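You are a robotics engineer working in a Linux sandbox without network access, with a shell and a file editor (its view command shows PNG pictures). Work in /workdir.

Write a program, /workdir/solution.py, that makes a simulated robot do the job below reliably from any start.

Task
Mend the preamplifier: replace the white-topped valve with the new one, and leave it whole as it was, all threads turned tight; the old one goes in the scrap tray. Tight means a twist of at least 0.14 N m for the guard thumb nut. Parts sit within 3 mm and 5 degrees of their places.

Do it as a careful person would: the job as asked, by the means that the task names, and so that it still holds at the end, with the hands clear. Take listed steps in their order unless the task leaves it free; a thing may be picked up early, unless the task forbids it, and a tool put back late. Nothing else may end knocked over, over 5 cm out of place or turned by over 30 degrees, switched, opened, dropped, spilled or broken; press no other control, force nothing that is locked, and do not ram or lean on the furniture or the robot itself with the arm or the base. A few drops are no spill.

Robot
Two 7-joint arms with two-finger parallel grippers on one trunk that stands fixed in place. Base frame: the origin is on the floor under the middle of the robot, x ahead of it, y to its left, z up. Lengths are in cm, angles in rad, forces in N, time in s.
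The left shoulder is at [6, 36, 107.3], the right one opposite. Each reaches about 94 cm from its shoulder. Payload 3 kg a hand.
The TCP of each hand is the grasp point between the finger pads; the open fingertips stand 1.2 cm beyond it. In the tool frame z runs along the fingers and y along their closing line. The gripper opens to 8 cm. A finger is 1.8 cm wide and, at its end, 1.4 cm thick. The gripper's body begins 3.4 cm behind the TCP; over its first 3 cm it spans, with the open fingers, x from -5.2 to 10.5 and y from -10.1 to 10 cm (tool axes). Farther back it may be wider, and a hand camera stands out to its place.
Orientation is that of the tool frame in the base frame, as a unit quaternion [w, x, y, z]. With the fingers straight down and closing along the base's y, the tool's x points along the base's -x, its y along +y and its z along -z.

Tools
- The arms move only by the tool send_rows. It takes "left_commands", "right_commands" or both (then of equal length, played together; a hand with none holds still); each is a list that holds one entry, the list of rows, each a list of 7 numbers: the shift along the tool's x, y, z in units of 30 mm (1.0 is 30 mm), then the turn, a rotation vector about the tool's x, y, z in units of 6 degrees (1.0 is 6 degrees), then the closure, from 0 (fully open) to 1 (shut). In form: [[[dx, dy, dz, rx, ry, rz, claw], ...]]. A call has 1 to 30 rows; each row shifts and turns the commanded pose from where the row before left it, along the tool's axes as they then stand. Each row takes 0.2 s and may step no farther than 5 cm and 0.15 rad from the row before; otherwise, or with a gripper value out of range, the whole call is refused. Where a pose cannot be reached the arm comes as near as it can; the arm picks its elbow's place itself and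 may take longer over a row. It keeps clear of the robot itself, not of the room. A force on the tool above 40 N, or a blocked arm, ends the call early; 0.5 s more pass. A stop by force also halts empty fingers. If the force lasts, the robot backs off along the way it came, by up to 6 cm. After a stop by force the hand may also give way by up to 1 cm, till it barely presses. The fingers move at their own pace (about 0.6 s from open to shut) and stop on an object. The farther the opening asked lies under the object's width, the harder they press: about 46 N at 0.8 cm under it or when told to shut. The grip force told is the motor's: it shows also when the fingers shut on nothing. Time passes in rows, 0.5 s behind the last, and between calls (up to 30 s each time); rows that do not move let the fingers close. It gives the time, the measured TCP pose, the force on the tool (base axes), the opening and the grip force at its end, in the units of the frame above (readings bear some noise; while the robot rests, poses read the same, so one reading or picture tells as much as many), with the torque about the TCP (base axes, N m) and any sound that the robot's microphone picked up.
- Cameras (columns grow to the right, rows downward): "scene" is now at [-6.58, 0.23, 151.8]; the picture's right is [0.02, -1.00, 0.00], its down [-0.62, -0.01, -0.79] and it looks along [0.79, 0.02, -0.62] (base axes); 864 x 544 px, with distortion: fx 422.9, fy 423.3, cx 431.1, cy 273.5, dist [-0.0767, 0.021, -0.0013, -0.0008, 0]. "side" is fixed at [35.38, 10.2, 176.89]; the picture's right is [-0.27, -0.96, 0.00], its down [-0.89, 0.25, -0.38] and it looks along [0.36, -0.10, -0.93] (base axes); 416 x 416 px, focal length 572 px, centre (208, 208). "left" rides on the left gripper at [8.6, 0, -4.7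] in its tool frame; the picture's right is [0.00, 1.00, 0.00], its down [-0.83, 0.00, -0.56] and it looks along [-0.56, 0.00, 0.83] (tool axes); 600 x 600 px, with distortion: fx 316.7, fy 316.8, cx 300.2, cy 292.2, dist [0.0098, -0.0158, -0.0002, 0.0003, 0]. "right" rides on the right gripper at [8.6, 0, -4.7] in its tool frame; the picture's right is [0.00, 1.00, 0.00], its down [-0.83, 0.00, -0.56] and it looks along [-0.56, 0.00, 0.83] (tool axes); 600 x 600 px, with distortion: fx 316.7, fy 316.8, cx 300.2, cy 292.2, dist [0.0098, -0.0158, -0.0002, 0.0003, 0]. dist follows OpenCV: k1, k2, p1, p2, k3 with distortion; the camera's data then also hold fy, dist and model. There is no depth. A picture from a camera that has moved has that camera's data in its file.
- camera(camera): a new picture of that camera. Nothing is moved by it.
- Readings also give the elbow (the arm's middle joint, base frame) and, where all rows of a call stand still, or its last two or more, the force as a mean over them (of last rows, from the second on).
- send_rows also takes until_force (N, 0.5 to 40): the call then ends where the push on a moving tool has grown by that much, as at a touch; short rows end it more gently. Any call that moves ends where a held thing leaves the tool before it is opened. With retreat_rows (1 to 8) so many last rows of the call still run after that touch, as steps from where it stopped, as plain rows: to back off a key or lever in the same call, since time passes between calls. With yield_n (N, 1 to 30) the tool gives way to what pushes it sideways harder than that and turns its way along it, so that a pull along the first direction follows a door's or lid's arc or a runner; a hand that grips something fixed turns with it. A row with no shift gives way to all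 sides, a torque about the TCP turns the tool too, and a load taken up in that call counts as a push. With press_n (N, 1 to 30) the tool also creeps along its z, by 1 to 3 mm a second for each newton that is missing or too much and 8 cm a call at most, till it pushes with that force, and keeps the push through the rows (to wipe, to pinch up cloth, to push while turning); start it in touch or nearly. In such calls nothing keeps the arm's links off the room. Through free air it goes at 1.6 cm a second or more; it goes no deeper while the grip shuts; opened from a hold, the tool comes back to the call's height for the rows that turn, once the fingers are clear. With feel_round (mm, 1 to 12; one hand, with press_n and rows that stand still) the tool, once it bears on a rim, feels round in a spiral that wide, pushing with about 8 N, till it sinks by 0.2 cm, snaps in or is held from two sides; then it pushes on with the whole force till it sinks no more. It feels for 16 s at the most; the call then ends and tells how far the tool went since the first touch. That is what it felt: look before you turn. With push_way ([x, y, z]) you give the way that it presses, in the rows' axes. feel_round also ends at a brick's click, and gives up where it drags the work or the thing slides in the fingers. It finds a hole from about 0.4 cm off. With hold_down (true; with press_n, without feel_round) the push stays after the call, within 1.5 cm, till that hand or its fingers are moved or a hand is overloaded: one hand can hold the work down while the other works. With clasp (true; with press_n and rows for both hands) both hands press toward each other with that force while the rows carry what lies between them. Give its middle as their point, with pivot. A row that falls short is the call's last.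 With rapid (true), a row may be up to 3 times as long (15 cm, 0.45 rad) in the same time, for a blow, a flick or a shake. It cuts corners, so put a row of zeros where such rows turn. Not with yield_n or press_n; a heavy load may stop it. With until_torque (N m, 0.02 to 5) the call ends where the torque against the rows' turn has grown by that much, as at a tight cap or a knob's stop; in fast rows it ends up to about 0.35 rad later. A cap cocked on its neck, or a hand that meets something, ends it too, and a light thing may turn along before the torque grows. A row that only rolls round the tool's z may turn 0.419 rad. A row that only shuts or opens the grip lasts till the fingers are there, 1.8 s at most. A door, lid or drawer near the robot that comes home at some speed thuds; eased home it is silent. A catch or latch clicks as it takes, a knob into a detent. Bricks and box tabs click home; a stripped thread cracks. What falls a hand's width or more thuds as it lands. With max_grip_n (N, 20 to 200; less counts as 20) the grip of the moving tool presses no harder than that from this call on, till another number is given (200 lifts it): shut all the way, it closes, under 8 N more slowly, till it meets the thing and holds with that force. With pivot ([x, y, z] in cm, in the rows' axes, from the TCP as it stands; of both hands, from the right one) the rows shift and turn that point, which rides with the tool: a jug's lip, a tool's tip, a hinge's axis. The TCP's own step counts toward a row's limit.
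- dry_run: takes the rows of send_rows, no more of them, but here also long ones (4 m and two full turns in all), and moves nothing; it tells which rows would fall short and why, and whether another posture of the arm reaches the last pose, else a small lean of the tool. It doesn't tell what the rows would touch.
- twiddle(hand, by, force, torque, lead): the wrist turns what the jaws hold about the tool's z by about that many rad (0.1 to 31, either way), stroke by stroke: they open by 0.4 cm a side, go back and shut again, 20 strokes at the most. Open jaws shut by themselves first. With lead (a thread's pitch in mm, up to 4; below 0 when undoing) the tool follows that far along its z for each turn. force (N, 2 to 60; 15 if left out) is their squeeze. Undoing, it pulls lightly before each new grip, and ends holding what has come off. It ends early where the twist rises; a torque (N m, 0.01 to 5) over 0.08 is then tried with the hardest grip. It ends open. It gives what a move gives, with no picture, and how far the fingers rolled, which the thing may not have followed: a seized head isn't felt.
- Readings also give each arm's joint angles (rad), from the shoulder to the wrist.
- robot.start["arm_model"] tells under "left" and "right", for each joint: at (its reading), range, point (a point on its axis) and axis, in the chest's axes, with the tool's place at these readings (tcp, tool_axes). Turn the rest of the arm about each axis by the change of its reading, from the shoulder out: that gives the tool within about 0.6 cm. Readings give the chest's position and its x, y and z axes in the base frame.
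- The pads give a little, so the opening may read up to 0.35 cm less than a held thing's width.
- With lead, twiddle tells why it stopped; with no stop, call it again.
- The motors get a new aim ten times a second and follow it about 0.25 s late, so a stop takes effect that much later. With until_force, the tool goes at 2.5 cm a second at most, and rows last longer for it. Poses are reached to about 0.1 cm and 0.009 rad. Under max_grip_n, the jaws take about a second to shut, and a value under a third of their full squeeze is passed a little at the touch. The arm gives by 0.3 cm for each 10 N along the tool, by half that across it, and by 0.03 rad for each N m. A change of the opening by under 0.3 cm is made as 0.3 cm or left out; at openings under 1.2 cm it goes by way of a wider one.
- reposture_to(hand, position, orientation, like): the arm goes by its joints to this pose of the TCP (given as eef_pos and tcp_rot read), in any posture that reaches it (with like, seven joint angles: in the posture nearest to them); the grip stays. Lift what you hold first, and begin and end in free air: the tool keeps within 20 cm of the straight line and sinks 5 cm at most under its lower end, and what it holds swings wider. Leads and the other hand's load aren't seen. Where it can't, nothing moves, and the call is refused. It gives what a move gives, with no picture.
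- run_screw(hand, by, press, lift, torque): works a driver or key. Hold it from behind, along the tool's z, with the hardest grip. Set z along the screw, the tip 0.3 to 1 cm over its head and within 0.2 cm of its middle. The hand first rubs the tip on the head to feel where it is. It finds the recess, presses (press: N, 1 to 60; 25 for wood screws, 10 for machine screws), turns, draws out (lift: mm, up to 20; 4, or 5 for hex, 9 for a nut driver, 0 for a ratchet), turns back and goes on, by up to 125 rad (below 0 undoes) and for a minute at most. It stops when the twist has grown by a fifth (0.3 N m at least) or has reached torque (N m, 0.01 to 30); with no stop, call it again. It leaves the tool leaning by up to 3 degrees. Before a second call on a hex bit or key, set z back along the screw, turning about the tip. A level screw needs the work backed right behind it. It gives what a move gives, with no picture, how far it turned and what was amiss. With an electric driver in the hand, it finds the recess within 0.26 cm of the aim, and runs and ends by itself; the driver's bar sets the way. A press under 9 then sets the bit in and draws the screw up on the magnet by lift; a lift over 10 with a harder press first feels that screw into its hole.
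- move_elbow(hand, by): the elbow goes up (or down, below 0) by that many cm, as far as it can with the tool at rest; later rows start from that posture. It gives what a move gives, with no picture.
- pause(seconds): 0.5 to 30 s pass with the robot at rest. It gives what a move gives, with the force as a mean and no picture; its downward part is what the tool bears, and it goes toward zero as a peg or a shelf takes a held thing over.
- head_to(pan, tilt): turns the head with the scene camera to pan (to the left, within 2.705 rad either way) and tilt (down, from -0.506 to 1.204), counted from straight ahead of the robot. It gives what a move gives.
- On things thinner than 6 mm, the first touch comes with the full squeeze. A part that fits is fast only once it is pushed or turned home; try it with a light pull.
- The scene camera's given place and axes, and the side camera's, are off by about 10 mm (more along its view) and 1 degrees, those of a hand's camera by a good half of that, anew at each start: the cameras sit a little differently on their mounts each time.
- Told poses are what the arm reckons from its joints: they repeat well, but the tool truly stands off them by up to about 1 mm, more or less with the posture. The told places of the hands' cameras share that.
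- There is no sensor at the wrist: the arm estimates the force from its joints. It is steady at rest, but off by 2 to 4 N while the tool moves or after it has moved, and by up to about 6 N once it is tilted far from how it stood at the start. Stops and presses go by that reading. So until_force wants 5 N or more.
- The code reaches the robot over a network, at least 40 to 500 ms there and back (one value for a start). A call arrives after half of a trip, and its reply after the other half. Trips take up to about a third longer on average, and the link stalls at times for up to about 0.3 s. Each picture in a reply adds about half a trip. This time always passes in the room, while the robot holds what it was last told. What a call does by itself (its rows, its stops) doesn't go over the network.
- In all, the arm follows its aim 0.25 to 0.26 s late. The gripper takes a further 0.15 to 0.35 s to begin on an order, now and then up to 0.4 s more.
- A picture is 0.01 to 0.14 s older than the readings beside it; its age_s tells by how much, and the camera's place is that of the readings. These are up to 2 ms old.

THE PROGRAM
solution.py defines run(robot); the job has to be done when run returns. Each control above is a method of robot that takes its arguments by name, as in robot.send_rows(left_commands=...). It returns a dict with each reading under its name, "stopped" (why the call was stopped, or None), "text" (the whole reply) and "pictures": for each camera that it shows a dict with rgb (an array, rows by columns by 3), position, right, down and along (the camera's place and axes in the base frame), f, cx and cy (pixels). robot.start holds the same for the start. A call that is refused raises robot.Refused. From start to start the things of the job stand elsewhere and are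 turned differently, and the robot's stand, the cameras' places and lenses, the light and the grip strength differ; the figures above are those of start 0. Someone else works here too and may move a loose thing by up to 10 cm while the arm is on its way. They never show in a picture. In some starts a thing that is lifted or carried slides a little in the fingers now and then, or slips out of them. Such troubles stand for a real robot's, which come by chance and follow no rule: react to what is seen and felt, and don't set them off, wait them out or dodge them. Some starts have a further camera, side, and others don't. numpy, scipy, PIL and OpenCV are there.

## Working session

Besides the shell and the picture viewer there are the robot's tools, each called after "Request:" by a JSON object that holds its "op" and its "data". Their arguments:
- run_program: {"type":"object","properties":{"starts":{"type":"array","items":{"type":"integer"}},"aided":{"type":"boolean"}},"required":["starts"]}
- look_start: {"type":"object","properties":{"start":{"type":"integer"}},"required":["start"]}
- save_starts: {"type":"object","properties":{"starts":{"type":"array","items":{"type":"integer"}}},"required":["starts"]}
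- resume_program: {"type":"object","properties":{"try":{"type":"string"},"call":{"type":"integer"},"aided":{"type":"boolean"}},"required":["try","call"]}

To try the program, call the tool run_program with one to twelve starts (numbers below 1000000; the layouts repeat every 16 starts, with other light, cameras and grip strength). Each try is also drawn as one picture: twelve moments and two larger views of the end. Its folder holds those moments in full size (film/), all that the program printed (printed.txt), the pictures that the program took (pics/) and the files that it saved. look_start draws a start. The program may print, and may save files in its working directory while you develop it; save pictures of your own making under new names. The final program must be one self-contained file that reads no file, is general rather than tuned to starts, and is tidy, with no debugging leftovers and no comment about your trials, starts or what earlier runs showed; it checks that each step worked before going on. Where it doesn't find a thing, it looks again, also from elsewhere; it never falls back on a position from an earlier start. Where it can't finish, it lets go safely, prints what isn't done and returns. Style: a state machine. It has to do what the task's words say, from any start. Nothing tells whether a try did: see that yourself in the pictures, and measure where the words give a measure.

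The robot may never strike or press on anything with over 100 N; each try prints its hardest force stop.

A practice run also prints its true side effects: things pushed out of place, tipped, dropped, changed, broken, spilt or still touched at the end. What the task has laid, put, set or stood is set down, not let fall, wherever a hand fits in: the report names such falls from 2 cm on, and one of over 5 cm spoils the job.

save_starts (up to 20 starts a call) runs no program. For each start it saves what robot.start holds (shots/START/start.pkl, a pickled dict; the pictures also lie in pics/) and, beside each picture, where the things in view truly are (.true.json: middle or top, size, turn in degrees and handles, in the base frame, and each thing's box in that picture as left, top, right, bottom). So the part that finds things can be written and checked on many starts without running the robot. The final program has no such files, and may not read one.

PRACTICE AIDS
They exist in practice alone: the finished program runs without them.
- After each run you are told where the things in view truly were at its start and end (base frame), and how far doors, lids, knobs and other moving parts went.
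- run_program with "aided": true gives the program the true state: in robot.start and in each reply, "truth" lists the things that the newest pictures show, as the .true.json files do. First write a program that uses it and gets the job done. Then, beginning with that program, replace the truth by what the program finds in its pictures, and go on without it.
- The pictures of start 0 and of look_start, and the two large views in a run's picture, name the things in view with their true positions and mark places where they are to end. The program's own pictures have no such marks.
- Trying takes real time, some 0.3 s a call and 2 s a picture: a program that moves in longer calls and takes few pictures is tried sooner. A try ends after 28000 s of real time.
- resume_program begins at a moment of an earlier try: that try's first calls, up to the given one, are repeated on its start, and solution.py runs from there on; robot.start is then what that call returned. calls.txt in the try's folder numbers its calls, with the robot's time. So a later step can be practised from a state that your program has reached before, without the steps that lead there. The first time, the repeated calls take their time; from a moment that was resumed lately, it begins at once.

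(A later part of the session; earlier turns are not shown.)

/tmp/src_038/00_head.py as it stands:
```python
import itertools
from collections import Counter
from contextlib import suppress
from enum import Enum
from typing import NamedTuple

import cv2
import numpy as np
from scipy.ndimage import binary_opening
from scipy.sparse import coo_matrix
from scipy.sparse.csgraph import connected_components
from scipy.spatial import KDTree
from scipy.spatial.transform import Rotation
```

```bash
cd /workdir && cat src/00_head.py src/10_geometry.py src/15_parts.py
```

```text
import itertools
from collections import Counter
from contextlib import suppress
from enum import Enum
from functools import reduce
from typing import NamedTuple

import cv2
import numpy as np
from scipy.ndimage import binary_opening
from scipy.sparse import coo_matrix
from scipy.sparse.csgraph import connected_components
from scipy.spatial import KDTree
from scipy.spatial.transform import Rotation

# ---------------------------------------------------------------- geometry (cm; poses are 4 x 4)

EX, EY, EZ = np.eye(3)


def unit(v):
    return v / np.maximum(np.linalg.norm(v, axis=-1, keepdims=True), 1e-12)


def pose(p=(0, 0, 0), R=np.eye(3)):
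    T = np.zeros((*np.broadcast_shapes(np.shape(p)[:-1], np.shape(R)[:-2]), 4, 4))
    T[..., :3, :3], T[..., :3, 3], T[..., 3, 3] = R, p, 1
    return T


def rotation(v):
    """The matrices for rotation vectors."""
    return Rotation.from_rotvec(np.reshape(v, (-1, 3))).as_matrix().reshape(*np.shape(v), 3)


def frame(p, x, y, z):
    """The pose with these axes, squared up."""
    u, _, v = np.linalg.svd(np.array([x, y, z], float).T)
    return pose(p, u @ v)


def shift(x=0.0, y=0.0, z=0.0):
    return pose((x, y, z))


def turn(axis, degrees):
    return pose(R=rotation(np.multiply.outer(np.radians(degrees), axis)))


def twist(v):
    """The pose for six numbers: a shift and a rotation vector."""
    return pose(v[..., :3], rotation(v[..., 3:]))


def rotvec(R):
    return Rotation.from_matrix(R[:3, :3]).as_rotvec()


def inv(T):
    return pose(-T[:3, :3].T @ T[:3, 3], T[:3, :3].T)


def carry(T, P):
    return np.asarray(P, float) @ T[:3, :3].T + T[:3, 3]


def heading(v):
    return float(np.degrees(np.arctan2(v[1], v[0])))


def wrap(degrees):
    return (degrees + 180.0) % 360.0 - 180.0


def between(a, b):
    """The angle between two directions, in degrees."""
    return float(np.degrees(np.arccos(np.clip(unit(a) @ unit(b), -1, 1))))


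def apart(A, B):
    """How far two poses differ: (cm, degrees)."""
    D = inv(A) @ B
    return float(np.linalg.norm(D[:3, 3])), float(np.degrees(np.linalg.norm(rotvec(D))))


def raised(T, dz):
    return shift(z=dz) @ T


def resting(T, P):
    """The pose raised or lowered till the lowest of the points that it carries is at height 0."""
    return raised(T, -carry(T, P)[:, 2].min())


def lattice(xs, ys, zs):
    return np.array(list(itertools.product(xs, ys, zs)), float)


def stroke(a, b, step):
    """Points and tangents along a straight edge."""
    a, b = np.asarray(a, float), np.asarray(b, float)
    n = max(2, int(np.linalg.norm(b - a) / step))
    return a + np.outer((np.arange(n) + 0.5) / n, b - a), np.tile(unit(b - a), (n, 1))


def circle(centre, r, step):
    """Points and tangents round a circle about z."""
    t = np.linspace(0, 2 * np.pi, max(12, int(2 * np.pi * r / step)), endpoint=False)
    return (np.asarray(centre, float) + r * np.stack([np.cos(t), np.sin(t), 0 * t], 1),
            np.stack([-np.sin(t), np.cos(t), 0 * t], 1))


def outside(*excess):
    """The signed distance from a solid, given how far points lie beyond its faces in directions square to each other."""
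    return np.sqrt(sum(np.maximum(e, 0) ** 2 for e in excess)) + np.minimum(reduce(np.maximum, excess), 0)


class Box:
    """A block between two corners. Its edges count as outline unless it is plain."""

    def __init__(self, lo, hi, plain=False):
        self.lo, self.hi = np.minimum(lo, hi).astype(float), np.maximum(lo, hi).astype(float)
        self.plain = plain

    def outline(self, eye, step):
        edges, ends = [], (self.lo, self.hi)
        for k in range(0 if self.plain else 3):
            i, j = (k + 1) % 3, (k + 2) % 3
            for si, sj in itertools.product((0, 1), repeat=2):
                if (eye[i] - ends[si][i]) * (si - 0.5) > 0 or (eye[j] - ends[sj][j]) * (sj - 0.5) > 0:
                    a, b = self.lo.copy(), self.hi.copy()
                    a[i] = b[i] = ends[si][i]
                    a[j] = b[j] = ends[sj][j]
                    edges.append(stroke(a, b, step))
        return edges

    def hides(self, eye, P):
        d = P - eye
        d = np.where(np.abs(d) < 1e-9, 1e-9, d)
        t0, t1 = (self.lo + 0.03 - eye) / d, (self.hi - 0.03 - eye) / d
        return np.maximum(np.minimum(t0, t1).max(-1), 0) < np.minimum(np.maximum(t0, t1).min(-1), 1)

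    def distance(self, P):
        return outside(*(np.maximum(lo - P[..., k], P[..., k] - hi) for k, (lo, hi) in enumerate(zip(self.lo, self.hi))))

    def skin(self, step):
        ticks = [np.linspace(a, b, 2 + int((b - a) / step)) for a, b in zip(self.lo, self.hi)]
        P = np.stack(np.meshgrid(*ticks), -1).reshape(-1, 3)
        return P[self.distance(P) > -1e-6]


class Round:
    """An upright cylinder from z0 to z1; `rims` tells which of its two rims show as edges."""

    def __init__(self, r, z0, z1, y=0.0, rims=(True, True), plain=False):
        self.r, self.z0, self.z1, self.xy, self.rims, self.plain = r, z0, z1, np.array([0, y], float), rims, plain

    def outline(self, eye, step):
        if self.plain:
            return []
        edges = [circle((*self.xy, z), self.r, step) for z, shown in zip((self.z0, self.z1), self.rims) if shown]
        off = eye[:2] - self.xy
        for side in (-1, 1) if self.r < np.linalg.norm(off) else ():
            t = np.arctan2(off[1], off[0]) + side * np.arccos(self.r / np.linalg.norm(off))
            foot = self.xy + self.r * np.array([np.cos(t), np.sin(t)])
            edges.append(stroke((*foot, self.z0), (*foot, self.z1), step))
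        return edges

    def hides(self, eye, P):
        d, off = P - eye, eye[:2] - self.xy
        a, b = np.maximum((d[..., :2] ** 2).sum(-1), 1e-9), d[..., :2] @ off
        disc = b * b - a * (off @ off - (self.r - 0.03) ** 2)
        root = np.sqrt(np.maximum(disc, 0))
        dz = np.where(np.abs(d[..., 2]) < 1e-9, 1e-9, d[..., 2])
        t0, t1 = (self.z0 + 0.02 - eye[2]) / dz, (self.z1 - 0.02 - eye[2]) / dz
        enter = np.maximum(np.maximum((-b - root) / a, np.minimum(t0, t1)), 0)
        return (disc > 0) & (enter < np.minimum(np.minimum((-b + root) / a, np.maximum(t0, t1)), 1))

    def distance(self, P):
        return outside(np.sqrt(P[..., 0] ** 2 + (P[..., 1] - self.xy[1]) ** 2) - self.r,
                       np.maximum(self.z0 - P[..., 2], P[..., 2] - self.z1))

    def skin(self, step):
        heights = np.linspace(self.z0, self.z1, 2 + int((self.z1 - self.z0) / step))
        return np.vstack([circle((*self.xy, z), self.r, step)[0] for z in heights])


class Dome:
    """The upper half of a ball of radius r about a point z up the axis, flattened to a height."""

    def __init__(self, r, z, height):
        self.centre, self.size = z * EZ, np.array([r, r, height])

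    def outline(self, eye, step):
        e = (eye - self.centre) / self.size
        across = unit(np.cross(e, EZ + 1e-6 * EX))
        F = frame(e / (e @ e), across, np.cross(unit(e), across), unit(e))
        P, D = circle((0, 0, 0), np.sqrt(max(1 - 1 / (e @ e), 0)), step / self.size[0])
        upper = carry(F, P)[:, 2] > 0
        return [(self.centre + carry(F, P[upper]) * self.size, unit(D[upper] @ F[:3, :3].T * self.size))]

    def hides(self, eye, P):
        e, d = (eye - self.centre) / self.size, (P - eye) / self.size
        nearest = e + d * np.clip(-(d @ e) / (d * d).sum(-1), 0, 1)[..., None]
        return np.linalg.norm(nearest, axis=-1) < 0.97

    def distance(self, P):
        return (np.linalg.norm((P - self.centre) / self.size, axis=-1) - 1) * self.size[2]

    def skin(self, step):
        return self.centre + np.vstack([circle((0, 0, np.sin(a)), np.cos(a), step)[0] for a in (0.5, 1.0, 1.4)]) * self.size


class Hole:
    """The mouth of a hole in a face that looks up (+1) or down (-1); it is outline only."""

    def __init__(self, r, z, x=0.0, y=0.0, facing=1):
        self.r, self.centre, self.facing = r, np.array([x, y, z], float), facing

    def outline(self, eye, step):
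        seen = self.facing * unit(eye - self.centre)[2] > 0.2
        return [circle(self.centre, self.r, step / 3)] if seen else []


def solids(shapes):
    return [s for s in shapes if not isinstance(s, Hole)]


def skin(shapes, step):
    return np.vstack([s.skin(step) for s in solids(shapes)])


def hidden(bodies, eye, P):
    """Which points the bodies, given as (shapes, pose), hide from the eye."""
    gone = np.zeros(P.shape[:-1], bool)
    for shapes, T in bodies:
        local_eye, local = carry(inv(T), eye), carry(inv(T), P)
        for s in solids(shapes):
            gone |= s.hides(local_eye, local)
    return gone


def distance(bodies, P):
    """How far each point is from the nearest of the bodies."""
    least = np.full(P.shape[:-1], 99.0)
    for shapes, T in bodies:
        local = carry(inv(T), P)
        for s in solids(shapes):
            least = np.minimum(least, s.distance(local))
    return least


# ---------------------------------------------------------------- the parts


class Kind:
    """One sort of part: its shapes, points inside it by their tint, how it rests on the bench, and the yaws to look for.

    A part that is propped up on something tells as `level` what it is when it lies flat.
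    """

    def __init__(self, shapes, tints, rest=np.eye(4), yaws=(0,), level=None):
        self.shapes, self.tints, self.rest, self.yaws = shapes, tints, rest, yaws
        self.level, self.propped = level or self, level is not None
        self.skin = skin(shapes, 0.7)
        self.middle = np.vstack(list(tints.values())).mean(0)
        self.round = len(yaws) == 1

    def tilted(self, axis, angles):
        """The kinds for this one, propped up by these angles about a level axis."""
        return [Kind(self.shapes, self.tints, resting(turn(axis, angle) @ self.rest, self.skin), range(0, 360, 15), self)
                for angle in angles]

    def nearest_likeness(self, T, before):
        """The turn about its own axis that leaves a part at T looking the same and brings it nearest to `before`."""
        period = 1 if self.round else self.yaws.stop if self.yaws.start == 0 else 360
        if before is None or period == 360:
            return np.eye(4)
        return turn(EZ, period * round(heading((inv(T) @ before)[:3, 0]) / period))

    def border(self, T):
        """Points on the bench just outside the part's footprint."""
        P = carry(T, self.skin)
        hull = cv2.convexHull(P[:, :2].astype(np.float32))[:, 0]
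        rim = np.vstack([np.linspace(a, b, 12) for a, b in zip(hull, np.roll(hull, -1, 0))])
        run = np.cumsum(np.linalg.norm(np.diff(rim, axis=0, prepend=rim[:1]), axis=1))
        rim = rim[np.searchsorted(run, np.linspace(0, run[-1], 20, endpoint=False))]
        out = unit(np.roll(rim, -1, 0) - np.roll(rim, 1, 0))[:, ::-1] * (1, -1)
        return np.column_stack([rim + 1.1 * out, np.full(len(rim), P[:, 2].min())])


STUD_Y, STUD_TOP, SOCKET_TOP, CHASSIS_TOP = 5.6, 15.5, 6.05, 4.45
AMP = Kind(
    [Box((-3.82, -7.95, 0), (7.19, 7.95, CHASSIS_TOP)), Box((4.17, -3.94, CHASSIS_TOP), (6.88, 3.94, 8.41)),
     Box((-4.9, -6.45, 1.55), (-3.82, -1.7, 3.15), plain=True), Round(1.66, CHASSIS_TOP, SOCKET_TOP),
     *[s for y in (-STUD_Y, STUD_Y) for s in (Round(0.5, CHASSIS_TOP, 13.4, y=y, rims=(False, True)),
                                              Round(0.24, 13.4, STUD_TOP - 0.1, y=y, rims=(False, False)))]],
    {"pale": np.vstack([lattice([-3], [-0.5, 1.5, 3.5, 7], [3]), lattice([-3, 0, 3], [-7.2, 7.2], [3.8])]),
     "grey": lattice([5.5], [-3, 0, 3], [7.5])},
    yaws=range(-30, 31, 6))
NUT = Kind(
    [Round(0.65, 0, 0.39, plain=True), Round(1.05, 0.39, 1.51), Hole(0.25, 1.51)],
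    {"brass": lattice([-0.55, 0.55], [-0.55, 0.55], [0.6, 1.1])})
LYING_NUT = Kind(
    [Round(0.62, 0, 0.39, rims=(True, False)), Round(1.03, 0.39, 1.51), Hole(0.25, 1.51), Hole(0.25, 0, facing=-1)],
    NUT.tints, shift(z=1.05) @ turn(EY, 90) @ shift(z=-0.85), range(0, 360, 30))
UPTURNED_NUT = Kind(LYING_NUT.shapes, NUT.tints, shift(z=1.51) @ turn(EY, 180))
PLATE = Kind(
    [Box((-2.18, -6.8, 0), (2.18, 6.8, 0.98)), Hole(1.19, 0.98), Hole(0.33, 0.98, y=-STUD_Y), Hole(0.33, 0.98, y=STUD_Y)],
    {"dark": lattice([-1.5, 1.5], [-6, -3, 0, 3, 6], [0.5])},
    yaws=range(0, 180, 10))
SHIELD = Kind(
    [Round(1.92, 0, 8.55), Round(1.8, 8.55, 8.65, plain=True), Hole(1.03, 8.65)],
    {"grey": circle((0, 0, 8.65), 1.4, 0.7)[0], "dim": lattice([-0.25, 0.25], [-0.25, 0.25], [8.65])})
LYING_SHIELD = Kind(
    [*SHIELD.shapes, Hole(1.68, 0, facing=-1)],
    {"grey": lattice([-0.9, 0.9], [-0.9, 0.9], [0.8, 3, 5.5, 7.8])},
    shift(z=1.92) @ turn(EY, 90) @ shift(z=-4.3), range(0, 360, 15))
VALVE = Kind(
    [Round(0.38, 0, 1.4, rims=(False, False)), Round(0.92, 0.4, 1.4, rims=(False, False)), Round(1.53, 1.4, 3.38),
     Round(1.39, 3.38, 7.0, rims=(False, False)), Dome(1.39, 7.0, 1.2)],
    {"black": lattice([-0.7, 0.7], [-0.7, 0.7], [1.9, 2.8]), "grey": lattice([-0.4, 0.4], [-0.4, 0.4], [1, 4.2, 5.6, 7])},
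    shift(z=1.55) @ turn(EY, 92.4) @ shift(z=-4.1), range(0, 360, 15))
HOLDER = Kind(
    [Box((-2.5, -2.5, 0), (2.5, 2.5, 2.0)), Hole(1.04, 2.0)],
    {"shade": lattice([-0.3, 0.3], [-0.3, 0.3], [2]), "wood": circle((0, 0, 2), 1.85, 0.9)[0]},
    yaws=range(0, 90, 15))
IN_HOLDER = shift(z=0.6)
FULL_HOLDER = Kind(
    HOLDER.shapes,
    {"grey": lattice([-0.5, 0.5], [-0.5, 0.5], [4.5, 6, 7.5])},
    yaws=HOLDER.yaws)
TRAY_INSIDE, TRAY_RIM = np.array([5.7, 3.2, 0.4]), 2.4
TRAY = Kind(
    [Box((-6.17, -3.6, 0), (6.17, 3.6, 2.2))],
    {"red": lattice([-5.2, -2, 2, 5.2], [-2.7, 0, 2.7], [1.2])},
    yaws=range(0, 180, 12))
TUMBLED = {NUT: [LYING_NUT, UPTURNED_NUT], SHIELD: [LYING_SHIELD]}
PROPPED = {PLATE: PLATE.tilted(EX, (11, 28, 48)) + PLATE.tilted(EY, (22, 55)),
           VALVE: VALVE.tilted(EY, (-45, -20, 20, 45)), SHIELD: LYING_SHIELD.tilted(EY, (-45, -20, 20, 45))}


class Part:
    """A thing of the job. It rides on its parent (another part or a hand) or stands on the bench by itself."""

    def __init__(self, name, kind, parent=None, local=None):
        self.name, self.kind, self.parent, self.local = name, kind, parent, local
        self.seat, self.lost, self.dropped, self.pull = local, parent is None, False, EZ
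        self.kinds = (kind, *TUMBLED.get(kind, ()))

    @property
    def base(self):
        """The lowest of the parts that it rides on, or itself."""
        return self.parent.base if isinstance(self.parent, Part) else self

    @property
    def placed(self):
        """Whether it has been seen anywhere yet."""
        return self.base.local is not None

    @property
    def known(self):
        return not self.base.lost

    @property
    def pose(self):
        return self.local if self.parent is None else self.parent.pose @ self.local

    @pose.setter
    def pose(self, T):
        self.local = T if self.parent is None else inv(self.parent.pose) @ T

    @property
    def body(self):
        return self.kind.shapes, self.pose

    @property
    def middle(self):
        return carry(self.pose, self.kind.middle)

    def attach(self, parent, T=None):
        T = self.pose if T is None else T
        self.parent, self.lost, self.dropped = parent, False, False
        self.pose = T


def finger_shapes(gap, grow=0.0):
    """The fingers, in the tool frame."""
    return [Box((-0.92 - grow, s * (gap / 2 - grow), z0), (0.92 + grow, s * (gap / 2 + thick + grow), z1 + grow))
            for s in (-1, 1) for z0, z1, thick in ((-0.8, 1.2, 1.5), (-1.8, -0.8, 2.1), (-3.4, -1.8, 2.65))]


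PALM = [Box((-2.6, -10.2, -6.0), (2.6, 10.2, -3.4))]
HAND = [*PALM, Box((-3.2, -10.3, -10.5), (3.2, 10.3, -6.0)), Box((-5.4, -1.8, -10.0), (-2.0, 1.8, -5.6)),
        Box((6.8, -1.6, -7.0), (10.6, 1.6, -3.2)), Box((3.0, -1.0, -12.0), (9.0, 1.0, -6.5)),
        Round(4.6, -14.0, -10.0), Round(5.6, -26.0, -14.0)]
HAND_SKIN = skin(HAND, 2.0)
```

```bash
cd /workdir && cat src/20_vision.py src/30_arm.py
```

```text
# ---------------------------------------------------------------- seeing


class Camera:
    """What is learnt about a hand's camera: how it truly sits on its mount, and the bench's colour in it."""

    def __init__(self):
        self.fix, self.wood = np.eye(4), None


class View:
    """A hand camera's picture, free of distortion, with the hand as it stood."""

    def __init__(self, picture, camera, hand, gap):
        self.K = np.array([[picture["f"], 0, picture["cx"]], [0, picture.get("fy", picture["f"]), picture["cy"]], [0, 0, 1]])
        self.size = picture["rgb"].shape[1::-1]
        maps = cv2.initUndistortRectifyMap(self.K, np.array(picture.get("dist", np.zeros(5)), float), None,
                                           self.K, self.size, cv2.CV_32FC1)
        rgb = cv2.remap(np.ascontiguousarray(picture["rgb"], np.float32), *maps, cv2.INTER_CUBIC, borderMode=cv2.BORDER_REPLICATE)
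        self.rgb = cv2.GaussianBlur(rgb.clip(0, 255), (0, 0), 0.7)
        self.told = frame(*(picture[k] for k in ("position", "right", "down", "along")))
        self.camera, self.hand, self.gap, self.tints = camera, hand, gap, None
        self.masks = [(PALM + finger_shapes(gap, 0.15), hand)]

    @property
    def eye(self):
        return self.told @ self.camera.fix

    def pixels(self, P):
        Q = carry(inv(self.eye), P)
        return Q[..., :2] / np.maximum(Q[..., 2:], 0.1) * self.K.diagonal()[:2] + self.K[:2, 2]

    def read(self, image, P):
        """An image's values where the points appear."""
        uv = np.clip(self.pixels(P).round().astype(int), 0, np.array(self.size) - 1)
        return image[uv[..., 1], uv[..., 0]]

    def sort_colours(self, bench, bodies=()):
        """Rates each pixel for each tint, against the wood at these points of the bench."""
        bench = bench[self.shows(bench, bodies)]
        if len(bench) > 40:
            self.camera.wood = np.median(self.read(self.rgb, bench), 0)
        wood = np.median(self.rgb, (0, 1)) if self.camera.wood is None else self.camera.wood
        q = np.log((cv2.GaussianBlur(self.rgb, (0, 0), 1.1) + 2) / (wood + 2)).astype(np.float32)
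        light, warm, cool = q.mean(-1), q[..., 0] - q[..., 1], q[..., 2] - q[..., 1]
        above = lambda value, limit, span: np.clip(0.5 + (value - limit) / span, 0, 1)
        grey, red = above(cool - warm, 0.15, 0.14), above(warm, 0.35, 0.3)
        tints = {"grey": grey, "red": red, "pale": grey * above(light, -0.4, 0.3),
                 "dark": grey * above(-light, 0.3, 0.3), "black": np.maximum(grey * above(-light, 0.6, 0.4), above(-light, 0.9, 0.4)),
                 "dim": above(-light, 0.2, 0.6), "shade": above(-light, 0.7, 0.5),
                 "wood": (1 - grey) * (1 - red) * above(light, -0.9, 0.3),
                 "brass": (1 - red) * (1 - grey) * np.maximum(above(-cool, 0.12, 0.12), 0.7 * above(-light, 0.3, 0.2))}
        self.tints = {name: (255 * share).astype(np.uint8) for name, share in tints.items()}

    def tint(self, name, P, treat=lambda image: image):
        """How much of a tint the picture has where the points appear, from 0 to 1."""
        return self.read(treat(self.tints[name]), P) / 255

    def shows(self, P, bodies=(), border=3):
        """Which points are in the picture and hidden neither by the masks (hands and their loads) nor by the bodies."""
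        uv = self.pixels(P)
        inside = (uv > border).all(-1) & (uv < np.array(self.size) - border).all(-1) & (carry(inv(self.eye), P)[..., 2] > 1)
        return inside & ~hidden([*self.masks, *bodies], self.eye[:3, 3], P)

    def open_area(self, margin):
        """The pixels that the hand leaves free."""
        mask = np.ones(self.size[::-1], np.uint8)
        for s in PALM + finger_shapes(self.gap):
            P = carry(self.hand, s.skin(1.0))
            P = P[carry(inv(self.eye), P)[:, 2] > 1.0]
            cv2.fillConvexPoly(mask, cv2.convexHull(self.pixels(P).round().astype(np.int32)), 0)
        return cv2.erode(mask, np.ones((2 * margin + 1,) * 2, np.uint8), borderValue=1)


def stereo(a, b):
    """The points that two views from side by side (a left of b) agree on."""
    base = b.eye[:3, 3] - a.eye[:3, 3]
    down = unit(np.cross(a.eye[:3, 2], base))
    level = frame(a.eye[:3, 3], unit(base), down, np.cross(unit(base), down))
    warps = [a.K @ level[:3, :3].T @ v.eye[:3, :3] @ np.linalg.inv(v.K) for v in (a, b)]
    pad = lambda image: cv2.copyMakeBorder(image, 0, 0, 96, 0, cv2.BORDER_CONSTANT)
    left, right = (pad(cv2.warpPerspective(v.rgb, H, a.size).astype(np.uint8))
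                   for v, H in zip((a, b), warps))
    free = [cv2.warpPerspective(v.open_area(22), H, a.size, flags=cv2.INTER_NEAREST) for v, H in zip((a, b), warps)]
    matcher = cv2.StereoSGBM_create(0, 96, 7, P1=600, P2=4000, disp12MaxDiff=1, preFilterCap=31, uniquenessRatio=15,
                                    speckleWindowSize=150, speckleRange=1, mode=cv2.STEREO_SGBM_MODE_HH)
    disparity = matcher.compute(left, right)[:, 96:] / 16.0
    v, u = np.nonzero((disparity > 12) & (free[0] > 0))
    d = disparity[v, u]
    good = (u - d > 6) & (free[1][v, np.maximum(u - d, 0).astype(int)] > 0)
    depth = a.K[0, 0] * np.linalg.norm(base) / d
    Q = np.stack([(u - a.K[0, 2]) / a.K[0, 0], (v - a.K[1, 2]) / a.K[1, 1], np.ones_like(d)], 1) * depth[:, None]
    return carry(level, Q[good])


def outline(view, bodies, others):
    """The visible points of the bodies' outline: their places, pixels and normals, and the pixels that each
    moves along its normal for a cm's move along x, y and z."""
    eye, points, tangents = view.eye, [np.zeros((0, 3))], [np.zeros((0, 3))]
    for shapes, T in bodies:
        local = carry(inv(T), eye[:3, 3])
        step = np.clip(np.linalg.norm(local - (0, 0, 4)) / 70, 0.12, 0.6)
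        for shape in shapes:
            for P, D in shape.outline(local, step):
                points.append(carry(T, P))
                tangents.append(D @ T[:3, :3].T)
    P, D = np.vstack(points), np.vstack(tangents)
    seen = view.shows(P, [*bodies, *others], 5)
    P, D = P[seen], D[seen]
    uv, Q = view.pixels(P), carry(inv(eye), P)
    normals = unit(view.pixels(P + 0.01 * D) - uv)[:, ::-1] * (1, -1)
    g = normals * view.K.diagonal()[:2] / Q[:, 2:]
    return P, uv, normals, np.column_stack([g, -(g * Q[:, :2]).sum(1) / Q[:, 2]]) @ eye[:3, :3].T


def slopes(view, uv, normals, width):
    """How steeply the colour changes along each normal, in half-pixel steps from -width to width; more so in the dark."""
    along, profile = np.arange(-width - 0.5, width + 0.51, 0.5), 0
    for off in (-1.5, 0, 1.5):
        at = (uv[:, None] + along[:, None] * normals[:, None] + off * normals[:, None, ::-1] * (-1, 1)).astype(np.float32)
        profile = profile + cv2.remap(view.rgb, at[..., 0], at[..., 1], cv2.INTER_LINEAR, borderMode=cv2.BORDER_REPLICATE) / 3
    boost = np.clip(130 / (profile.mean((1, 2)) + 35), 1, 2)
    return np.linalg.norm(profile[:, 2:] - profile[:, :-2], axis=2) * boost[:, None]


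def nearest_edges(slope):
    """For each row of slopes, how far from the middle the likeliest edge lies (px), and how strong it is."""
    along = (np.arange(slope.shape[1]) - slope.shape[1] // 2) / 2
    peak = (slope[:, 1:-1] >= slope[:, 2:]) & (slope[:, 1:-1] > slope[:, :-2])
    merit = np.where(peak, np.sqrt(slope[:, 1:-1]) * np.exp(-0.5 * (along[1:-1] / (0.6 * along[-1])) ** 2), 0)
    k, row = merit.argmax(1) + 1, np.arange(len(slope))
    a, b, c = slope[row, k - 1], slope[row, k], slope[row, k + 1]
    found = merit.max(1) > 0
    return (along[k] + 0.25 * (a - c) / np.minimum(a - 2 * b + c, -1e-6)) * found, b * found


def vote(J, slope):
    """The move, in units of its spread, that puts most of the outline on edges; J gives the pixels for a unit."""
    dice, every = np.random.default_rng(0), 1 + len(J) // 500
    J, gain = J[::every], np.tanh(slope[::every] / 18).astype(np.float32)
    moves, rows = np.vstack([np.zeros(12), dice.normal(0, 0.85, (2500, 12))]), np.arange(len(J))
    free = np.abs(J).max(0) > 0
    for blur, scatter in ((3.0, 0.25), (2.0, 0.12), (1.0, 0.05), (1.0, 0.0)):
        soft = cv2.GaussianBlur(gain, (0, 1), blur)
        k = np.clip((2 * moves @ J.T + gain.shape[1] / 2).astype(int), 0, gain.shape[1] - 1)
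        score = soft[rows, k].mean(1) - 0.006 * (moves[:, free] ** 2).sum(1)
        moves = moves[np.argsort(-score)[:30]]
        moves = np.vstack([moves, np.repeat(moves, 30, 0) + dice.normal(0, scatter, (900, 12))])
    return moves[0]


def fit(views, bodies, about, spread, others=(), camera=None):
    """Moves the bodies as one till their outline lies on the pictures' edges.

    They move in the frame `about`; `spread` gives the likely size of that move along and round each of its axes
    (cm, degrees; 0 forbids it). With `camera`, its place on the hand is corrected as well.
    Gives the move and the share of the outline that has an edge under it.
    """
    spread = np.r_[spread[:3], np.radians(spread[3:]), np.r_[0.5, 0.5, 0.7, [0.01] * 3] * (camera is not None)]
    total, start, support = np.zeros(12), np.eye(4) if camera is None else camera.fix, 0.0
    for width in (40, 4, 2.5, 2, 2) if camera is None else (40, 12, 9, 6, 4, 3, 3, 2, 2, 2, 2):
        here = about @ twist(total[:6])
        levers, slope = [], []
        for view in views:
            P, uv, normals, g = outline(view, [(s, here @ inv(about) @ T) for s, T in bodies], others)
            if len(P):
                lever = [np.hstack([g @ F[:3, :3], np.cross(P - F[:3, 3], g) @ F[:3, :3]]) for F in (here, view.eye)]
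                levers.append(np.hstack([lever[0], -lever[1]]) * spread)
                slope.append(slopes(view, uv, normals, width))
        if sum(map(len, levers)) < 12:
            return np.eye(4), 0.0
        J, slope = np.vstack(levers), np.vstack(slope)
        if width > 20:
            step = vote(J, slope)
        else:
            off, strength = nearest_edges(slope)
            before, left, trust = total / np.maximum(spread, 1e-9), off * 0.4, np.clip((strength - 4) / 10, 0, 1)
            for _ in range(8):
                weight = trust / (1 + (left / max(0.45, width / 5)) ** 2) ** 2
                step = np.linalg.solve(J.T @ (J * weight[:, None]) + 2 * np.eye(12), J.T @ (weight * off) - 2 * before)
                left = off - J @ step
            support = float(np.mean(trust * (np.abs(left) < 1.2)))
        total += step * spread
        if camera is not None:
            camera.fix = start @ twist(total[6:])
    return about @ twist(total[:6]) @ inv(about), support


def likeness(views, kind, T, moves, seen):
    """How well the colours suit a part at T, shifted by each of the moves; `seen` tells which view shows which."""
    score = np.ones(len(moves))
    groups = [(tint, carry(T, P), 0.0) for tint, P in kind.tints.items()] + [("wood", kind.border(T), 0.35)]
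    for tint, P, floor in groups:
        shares = [view.tint(tint, moves[:, None] + P).mean(1) for view in views]
        score *= floor + (1 - floor) * (shares * seen).sum(0) / np.maximum(seen.sum(0), 1)
    return score


def resemblance(views, kind, T, others, riders=()):
    """The likeness at one pose, from the points that show; None where no view shows most of the part."""
    groups = [(tint, carry(T, P), 0.0) for tint, P in kind.tints.items()]
    views = [view for view in views if view.shows(np.vstack([P for _, P, _ in groups]), others).mean() > 0.7]
    score = 1.0
    for tint, P, floor in groups + [("wood", kind.border(T), 0.35)] if views else ():
        own = [s for s in solids(kind.shapes) if s.distance(carry(inv(T), P)).min() > 0.05]
        shown = np.concatenate([view.tint(tint, P[view.shows(P, [*others, *riders, (own, T)])]) for view in views])
        score *= floor + (1 - floor) * (float(shown.mean()) if len(shown) else 0.8)
    return score if views else None


def search(views, kind, places, others, riders=(), tries=7):
    """Looks for a part that rests at one of the places: by colour, then by outline. Gives its pose and a rating.

    `riders` are bodies that it carries, in its own frame.
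    """
    rest, guesses, best, tried = kind.rest, [], (None, 0.0), []
    middle = places + carry(rest, kind.middle)
    seen = np.array([view.shows(middle, others) for view in views]) & (distance(others, middle) > 0.8)
    near = [view.tint(next(iter(kind.tints)), middle, lambda image: cv2.blur(image, (25, 25))) for view in views]
    keep = (near * seen).sum(0) > 0.06 * seen.sum(0)
    for yaw in kind.yaws if keep.any() else ():
        score = likeness(views, kind, turn(EZ, yaw) @ rest, places[keep], seen[:, keep])
        guesses += [(score[k], places[keep][k], yaw) for k in np.argsort(-score)[:60] if score[k] > 0.12]
    for _, place, yaw in sorted(guesses, key=lambda guess: -guess[0]):
        if len(tried) == tries:
            break
        if any(np.linalg.norm(place - p) < 1.6 and abs(wrap(yaw - y)) < 25 for p, y in tried):
            continue
        tried.append((place, yaw))
        F = pose(place) @ turn(EZ, yaw)
        bodies = [(shapes, F @ rest @ T) for shapes, T in [(kind.shapes, np.eye(4)), *riders]]
        spread = (0.8, 0.8, 0.6, 9, 9, 10) if kind.propped else (0.8, 0.8, 0, 0, 0, 0 if kind.round else 10)
        move, support = fit(views, bodies, F @ pose(carry(rest, kind.middle)), spread, others)
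        alike = resemblance(views, kind, move @ F @ rest, others, [(shapes, move @ T) for shapes, T in bodies[1:]])
        rating = support * (alike or 0.0) ** 0.5 - 0.07 * kind.propped
        if rating > best[1]:
            best = move @ F @ rest, rating
    return best


def stripe(view, T, others):
    """Where the white stripe is on a standing valve's base: degrees round its axis, and how squarely it was seen."""
    angles = np.radians(np.arange(0, 360, 1.5))
    out = np.stack([np.cos(angles), np.sin(angles), 0 * angles], 1)
    P = carry(T, 1.58 * out + np.linspace(1.8, 3.0, 7)[:, None, None] * EZ)
    facing = out @ T[:3, :3].T @ unit((view.eye[:3, 3] - T[:3, 3]) * (1, 1, 0))
    uv = view.pixels(P).astype(np.float32)
    light = np.median(np.log(cv2.remap(view.rgb.mean(2), uv[..., 0], uv[..., 1], cv2.INTER_LINEAR) + 5), 0)
    ridge = (light - np.maximum(np.roll(light, 10), np.roll(light, -10))) * ((facing > 0.45) & view.shows(P, others).all(0))
    k = ridge.argmax()
    if ridge[k] < 0.25:
        return None, 0.0
    near = np.arange(-7, 8)
    weight = np.maximum(np.take(light, k + near, mode="wrap") - light[k] + 0.6 * ridge[k], 0)
    return 1.5 * (k + near @ weight / weight.sum()), facing[k]


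# ---------------------------------------------------------------- the arms

DOWN = pose(R=np.diag([-1.0, 1.0, -1.0]))
MOUNT = frame((8.6, 0, -4.7), (0, 1, 0), (-0.83, 0, -0.56), (-0.56, 0, 0.83))
TOUCH = 6.0


class Trouble(Exception):
    """A step did not work out."""


def swing(A, B):
    """The turn from A to B, split into a tilt of the tool's axis and a spin about it."""
    a, b = A[:3, 2], B[..., :3, 2]
    tilt = unit(np.cross(a, b)) * np.arccos(np.clip(b @ a, -1, 1))[..., None]
    tipped = rotation(tilt) @ A[:3, :3]
    return tilt, np.arctan2(*[(B[..., :3, 0] * tipped[..., k]).sum(-1) for k in (1, 0)])


def path(A, B, via=(), laps=0, cm=3.5, degrees=7.0):
    """Poses in small steps from A (left out) to B. A via point is a place and the share of the turn made there."""
    tilt, spin = swing(A, B)
    spin += 2 * np.pi * laps
    angle, legs = np.degrees(np.hypot(np.linalg.norm(tilt), spin)), []
    for (p, s), (q, t) in itertools.pairwise([(A[:3, 3], 0), *via, (B[:3, 3], 1)]):
        n = int(max(1, np.ceil(np.linalg.norm(q - p) / cm), np.ceil((t - s) * angle / degrees)))
        u = np.r_[np.arange(1, n + 1) / n, 1][:, None]
        share = s + (t - s) * u
        legs.append(pose(p + (q - p) * u, rotation(share * tilt) @ A[:3, :3] @ rotation(share * spin * EZ)))
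    return legs


class Chain:
    """The kinematics of one arm, from the robot's own model of it; it works on many postures at once."""

    def __init__(self, model, chest):
        self.rest = np.array(model["at"])
        self.low, self.high = np.array(model["range"]).T
        self.points, self.axes = carry(chest, model["point"]), unit(np.array(model["axis"]) @ chest[:3, :3].T)
        self.tool = chest @ frame(model["tcp"], *model["tool_axes"])
        bent = np.tile(self.rest, (100, 1))
        bent[:, 3] = np.linspace(self.low[3], self.high[3], 100)
        self.low[3] = bent[np.linalg.norm(self.forward(bent)[1][:, 5] - self.points[0], axis=1).argmax(), 3] + 0.1

    def spin_range(self, q):
        """How far the last joint lets the tool spin about its axis from a posture, either way."""
        return np.sort((np.array([self.low[6], self.high[6]]) - q[6]) * np.sign(self.axes[6] @ self.tool[:3, 2]))

    def forward(self, q):
        """The tool's pose, and a point and the direction of each joint's axis."""
        turns, R, t = rotation(self.axes * (q - self.rest)[..., None]), np.eye(3), 0.0
        points, axes = np.empty((*q.shape, 3)), np.empty((*q.shape, 3))
        for k in range(7):
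            points[:, k], axes[:, k] = R @ self.points[k] + t, R @ self.axes[k]
            R = R @ turns[:, k]
            t = points[:, k] - R @ self.points[k]
        return pose(t, R) @ self.tool, points, axes

    @staticmethod
    def jacobian(T, points, axes):
        return np.concatenate([np.cross(axes, T[:, None, :3, 3] - points) / 30, axes], 2)

    def step(self, q, goals):
        """The postures near q at the goals, their room (rad) to the joints' ends, and points from elbow to wrist."""
        for _ in range(4):
            T, points, axes = self.forward(q)
            miss = np.hstack([(goals[:, :3, 3] - T[:, :3, 3]) / 30, np.cross(T[:, :3, :3], goals[:, :3, :3], axis=1).sum(2) / 2])
            if np.abs(miss).max() < 2e-3:
                break
            J = self.jacobian(T, points, axes)
            change = (J @ np.linalg.solve(J.swapaxes(1, 2) @ J + 1e-4 * np.eye(6), miss[..., None]))[..., 0]
            q = np.clip(q + change / np.maximum(1, np.abs(change).max(1, keepdims=True) / 0.6), self.low, self.high)
        room = np.where(np.abs(miss).max(1) < 0.01, np.minimum(q - self.low, self.high - q).min(1), -1.0)
        return q, room, np.linspace(points[:, 3], points[:, 5], 4, axis=1)

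    def elbow_up(self, q):
        """The postures with the tool where it is and the elbow as high as it goes."""
        goals = self.forward(q)[0]
        for _ in range(8):
            T, points, axes = self.forward(q)
            idle = np.linalg.svd(self.jacobian(T, points, axes))[0][..., -1]
            rise = (idle[:, :3] * np.cross(axes[:, :3], points[:, 3:4] - points[:, :3])[..., 2]).sum(1, keepdims=True)
            q = self.step(q + idle * np.clip(rise / 8, -0.4, 0.4), goals)[0]
        return q


class Arm:
    """One arm with its hand and camera."""

    def __init__(self, robot, name, readings):
        self.robot, self.name, self.readings, self.camera = robot, name, readings, Camera()
        self.chain = Chain(readings["arm_model"][name], frame(readings["chest position"], *readings["chest axes"]))
        self.shoulder, self.side = self.chain.points[0], 1 if name == "left" else -1
        self.elbow_room = abs(self.shoulder[1]) + 9
        self.home = pose(self.shoulder + (42, 0, 11)) @ DOWN
        self.home_joints = self.trace(path(self.chain.tool, self.home)[0], self.chain.rest)[0]
        self.claw = 0.0 if self.gap > 7.8 else 1.0

    def reading(self, what):
        return np.array(self.readings[f"{self.name}_{what}"], float)

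    @property
    def pose(self):
        w, x, y, z = self.reading("tcp_rot")
        return pose(self.reading("eef_pos"), Rotation.from_quat([x, y, z, w]).as_matrix())

    @property
    def gap(self):
        return float(self.reading("finger_gap"))

    @property
    def down(self):
        """The way that weight pulls along the finger pads, in the tool frame."""
        return unit(self.pose[2, :3] * (-1, 0, -1))

    @property
    def side_room(self):
        """How far out to its side the hand may go."""
        return self.elbow_room + 16

    @property
    def body(self):
        return HAND + finger_shapes(self.gap), self.pose

    def trace(self, poses, q):
        """Foresees a way through the poses. Gives the last posture, the joints' room and the forearm at each pose,
        and the rows before which the elbow must be raised to keep it from swinging out too far."""
        q, rooms, forearms, halts = q[None], [], [], []
        limit = max(self.elbow_room, self.side * self.chain.forward(q)[1][0, 3, 1] + 0.3)
        for k, T in enumerate(poses):
            ahead = self.chain.step(q, T[None])
            if self.side * ahead[2][0, 0, 1] > limit:
                ahead = self.chain.step(self.chain.elbow_up(q), T[None])
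                halts.append(k)
            q, room, forearm = ahead
            rooms.append(room[0] if self.side * forearm[0, 0, 1] < limit else -1.0)
            forearms.append(forearm[0])
        return q[0], np.array(rooms), np.array(forearms), halts

    def reach(self, goals, lift):
        """For each goal the joints' room there and `lift` above it, coming from home, and the forearm there."""
        above = raised(goals, lift)
        tilt, spin = swing(self.home, goals)
        least = self.chain.spin_range(self.home_joints).mean() - np.pi
        spin = (spin - least) % (2 * np.pi) + least
        q = np.tile(self.home_joints, (len(goals), 1))
        for u in np.arange(1, 9) / 8:
            q, room, forearm = self.chain.step(q, pose(self.home[:3, 3] * (1 - u) + above[:, :3, 3] * u,
                                                 rotation(u * tilt) @ self.home[:3, :3] @ rotation(u * spin[:, None] * EZ)))
        out = self.side * forearm[:, 0, 1] > self.elbow_room - 2
        if out.any():
            q[out] = self.chain.elbow_up(q[out])
        q, below, forearm = self.chain.step(q, goals)
        below[self.side * forearm[:, 0, 1] > self.elbow_room - 1] = -1.0
        return np.minimum(room, below), forearm

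    def call(self, tool, **arguments):
        reply = getattr(self.robot, tool)(**arguments)
        self.readings.update(reply)
        return reply

    def picture(self):
        return View(self.call("camera", camera=self.name)["pictures"][self.name], self.camera, self.pose, self.gap)

    def play(self, poses, **options):
        """One row for each pose, from where the hand is. Tells why it stopped early, or None."""
        steps = [inv(A) @ B for A, B in itertools.pairwise([self.pose, *poses])]
        rows = [[*(S[:3, 3] / 3).tolist(), *(np.degrees(rotvec(S)) / 6).tolist(), self.claw] for S in steps]
        for first in range(0, len(rows), 30):
            stopped = self.call("send_rows", **{f"{self.name}_commands": [rows[first:first + 30]]}, **options)["stopped"]
            if stopped:
                return stopped
        return None

    def follow(self, poses):
        """Goes through the poses in free air."""
        while len(poses):
            halts = self.trace(poses[:30], self.reading("joint angles"))[3]
            if 0 in halts:
                self.call("move_elbow", hand=self.name, by=25)
                halts = self.trace(poses[:30], self.reading("joint angles"))[3]
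            count = min(halts, default=30)
            stopped = self.play(poses[:count]) if count else "its elbow has no room"
            if stopped:
                raise Trouble(f"the {self.name} arm was stopped: {stopped}")
            poses = poses[count:]

    def move(self, goal, cm=2.0):
        """A short straight move through free air."""
        stopped = self.play(path(self.pose, goal, cm=cm)[0])
        if stopped:
            raise Trouble(f"the {self.name} arm was stopped: {stopped}")

    def settle(self, goal, within=0.12):
        """A straight move, repeated for what is left of it sideways."""
        for _ in range(3):
            miss = goal[:3, 3] - self.pose[:3, 3]
            if np.linalg.norm(miss * (1, 1, 0.4)) < within and apart(self.pose, goal)[1] < 0.9:
                break
            self.move(goal)

    def feel(self, goal, cm=0.2):
        """A slow straight move that ends at a touch. Tells whether it was stopped."""
        return bool(self.play(path(self.pose, goal, cm=cm, degrees=2)[0], until_force=TOUCH))

    def creep(self, goal, cm=0.5):
        """A slow straight move that must not meet anything."""
        for _ in range(5):
            before = self.pose
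            if not self.feel(goal, cm) or apart(self.pose, goal)[0] < 0.15:
                return
            if apart(before, self.pose)[0] < 0.15:
                break
            cm = 0.2
        raise Trouble(f"the {self.name} hand met something on its way")

    def press(self, force, rows, slide=np.zeros(3), **options):
        """Pushes straight down for a while, and may slide along meanwhile."""
        poses = pose(np.linspace(slide / rows, slide, rows)) @ self.pose
        self.play(poses, press_n=force, push_way=(-self.pose[2, :3]).tolist(), **options)

    def twiddle(self, **arguments):
        reply = self.call("twiddle", hand=self.name, **arguments)
        self.claw = 1.0 if self.reading("grip_force") > 5 else 1 - self.gap / 8.0
        return reply

    def jaws(self, gap):
        self.claw = float(np.clip(1 - gap / 8.0, 0, 1))
        self.play([self.pose])
```

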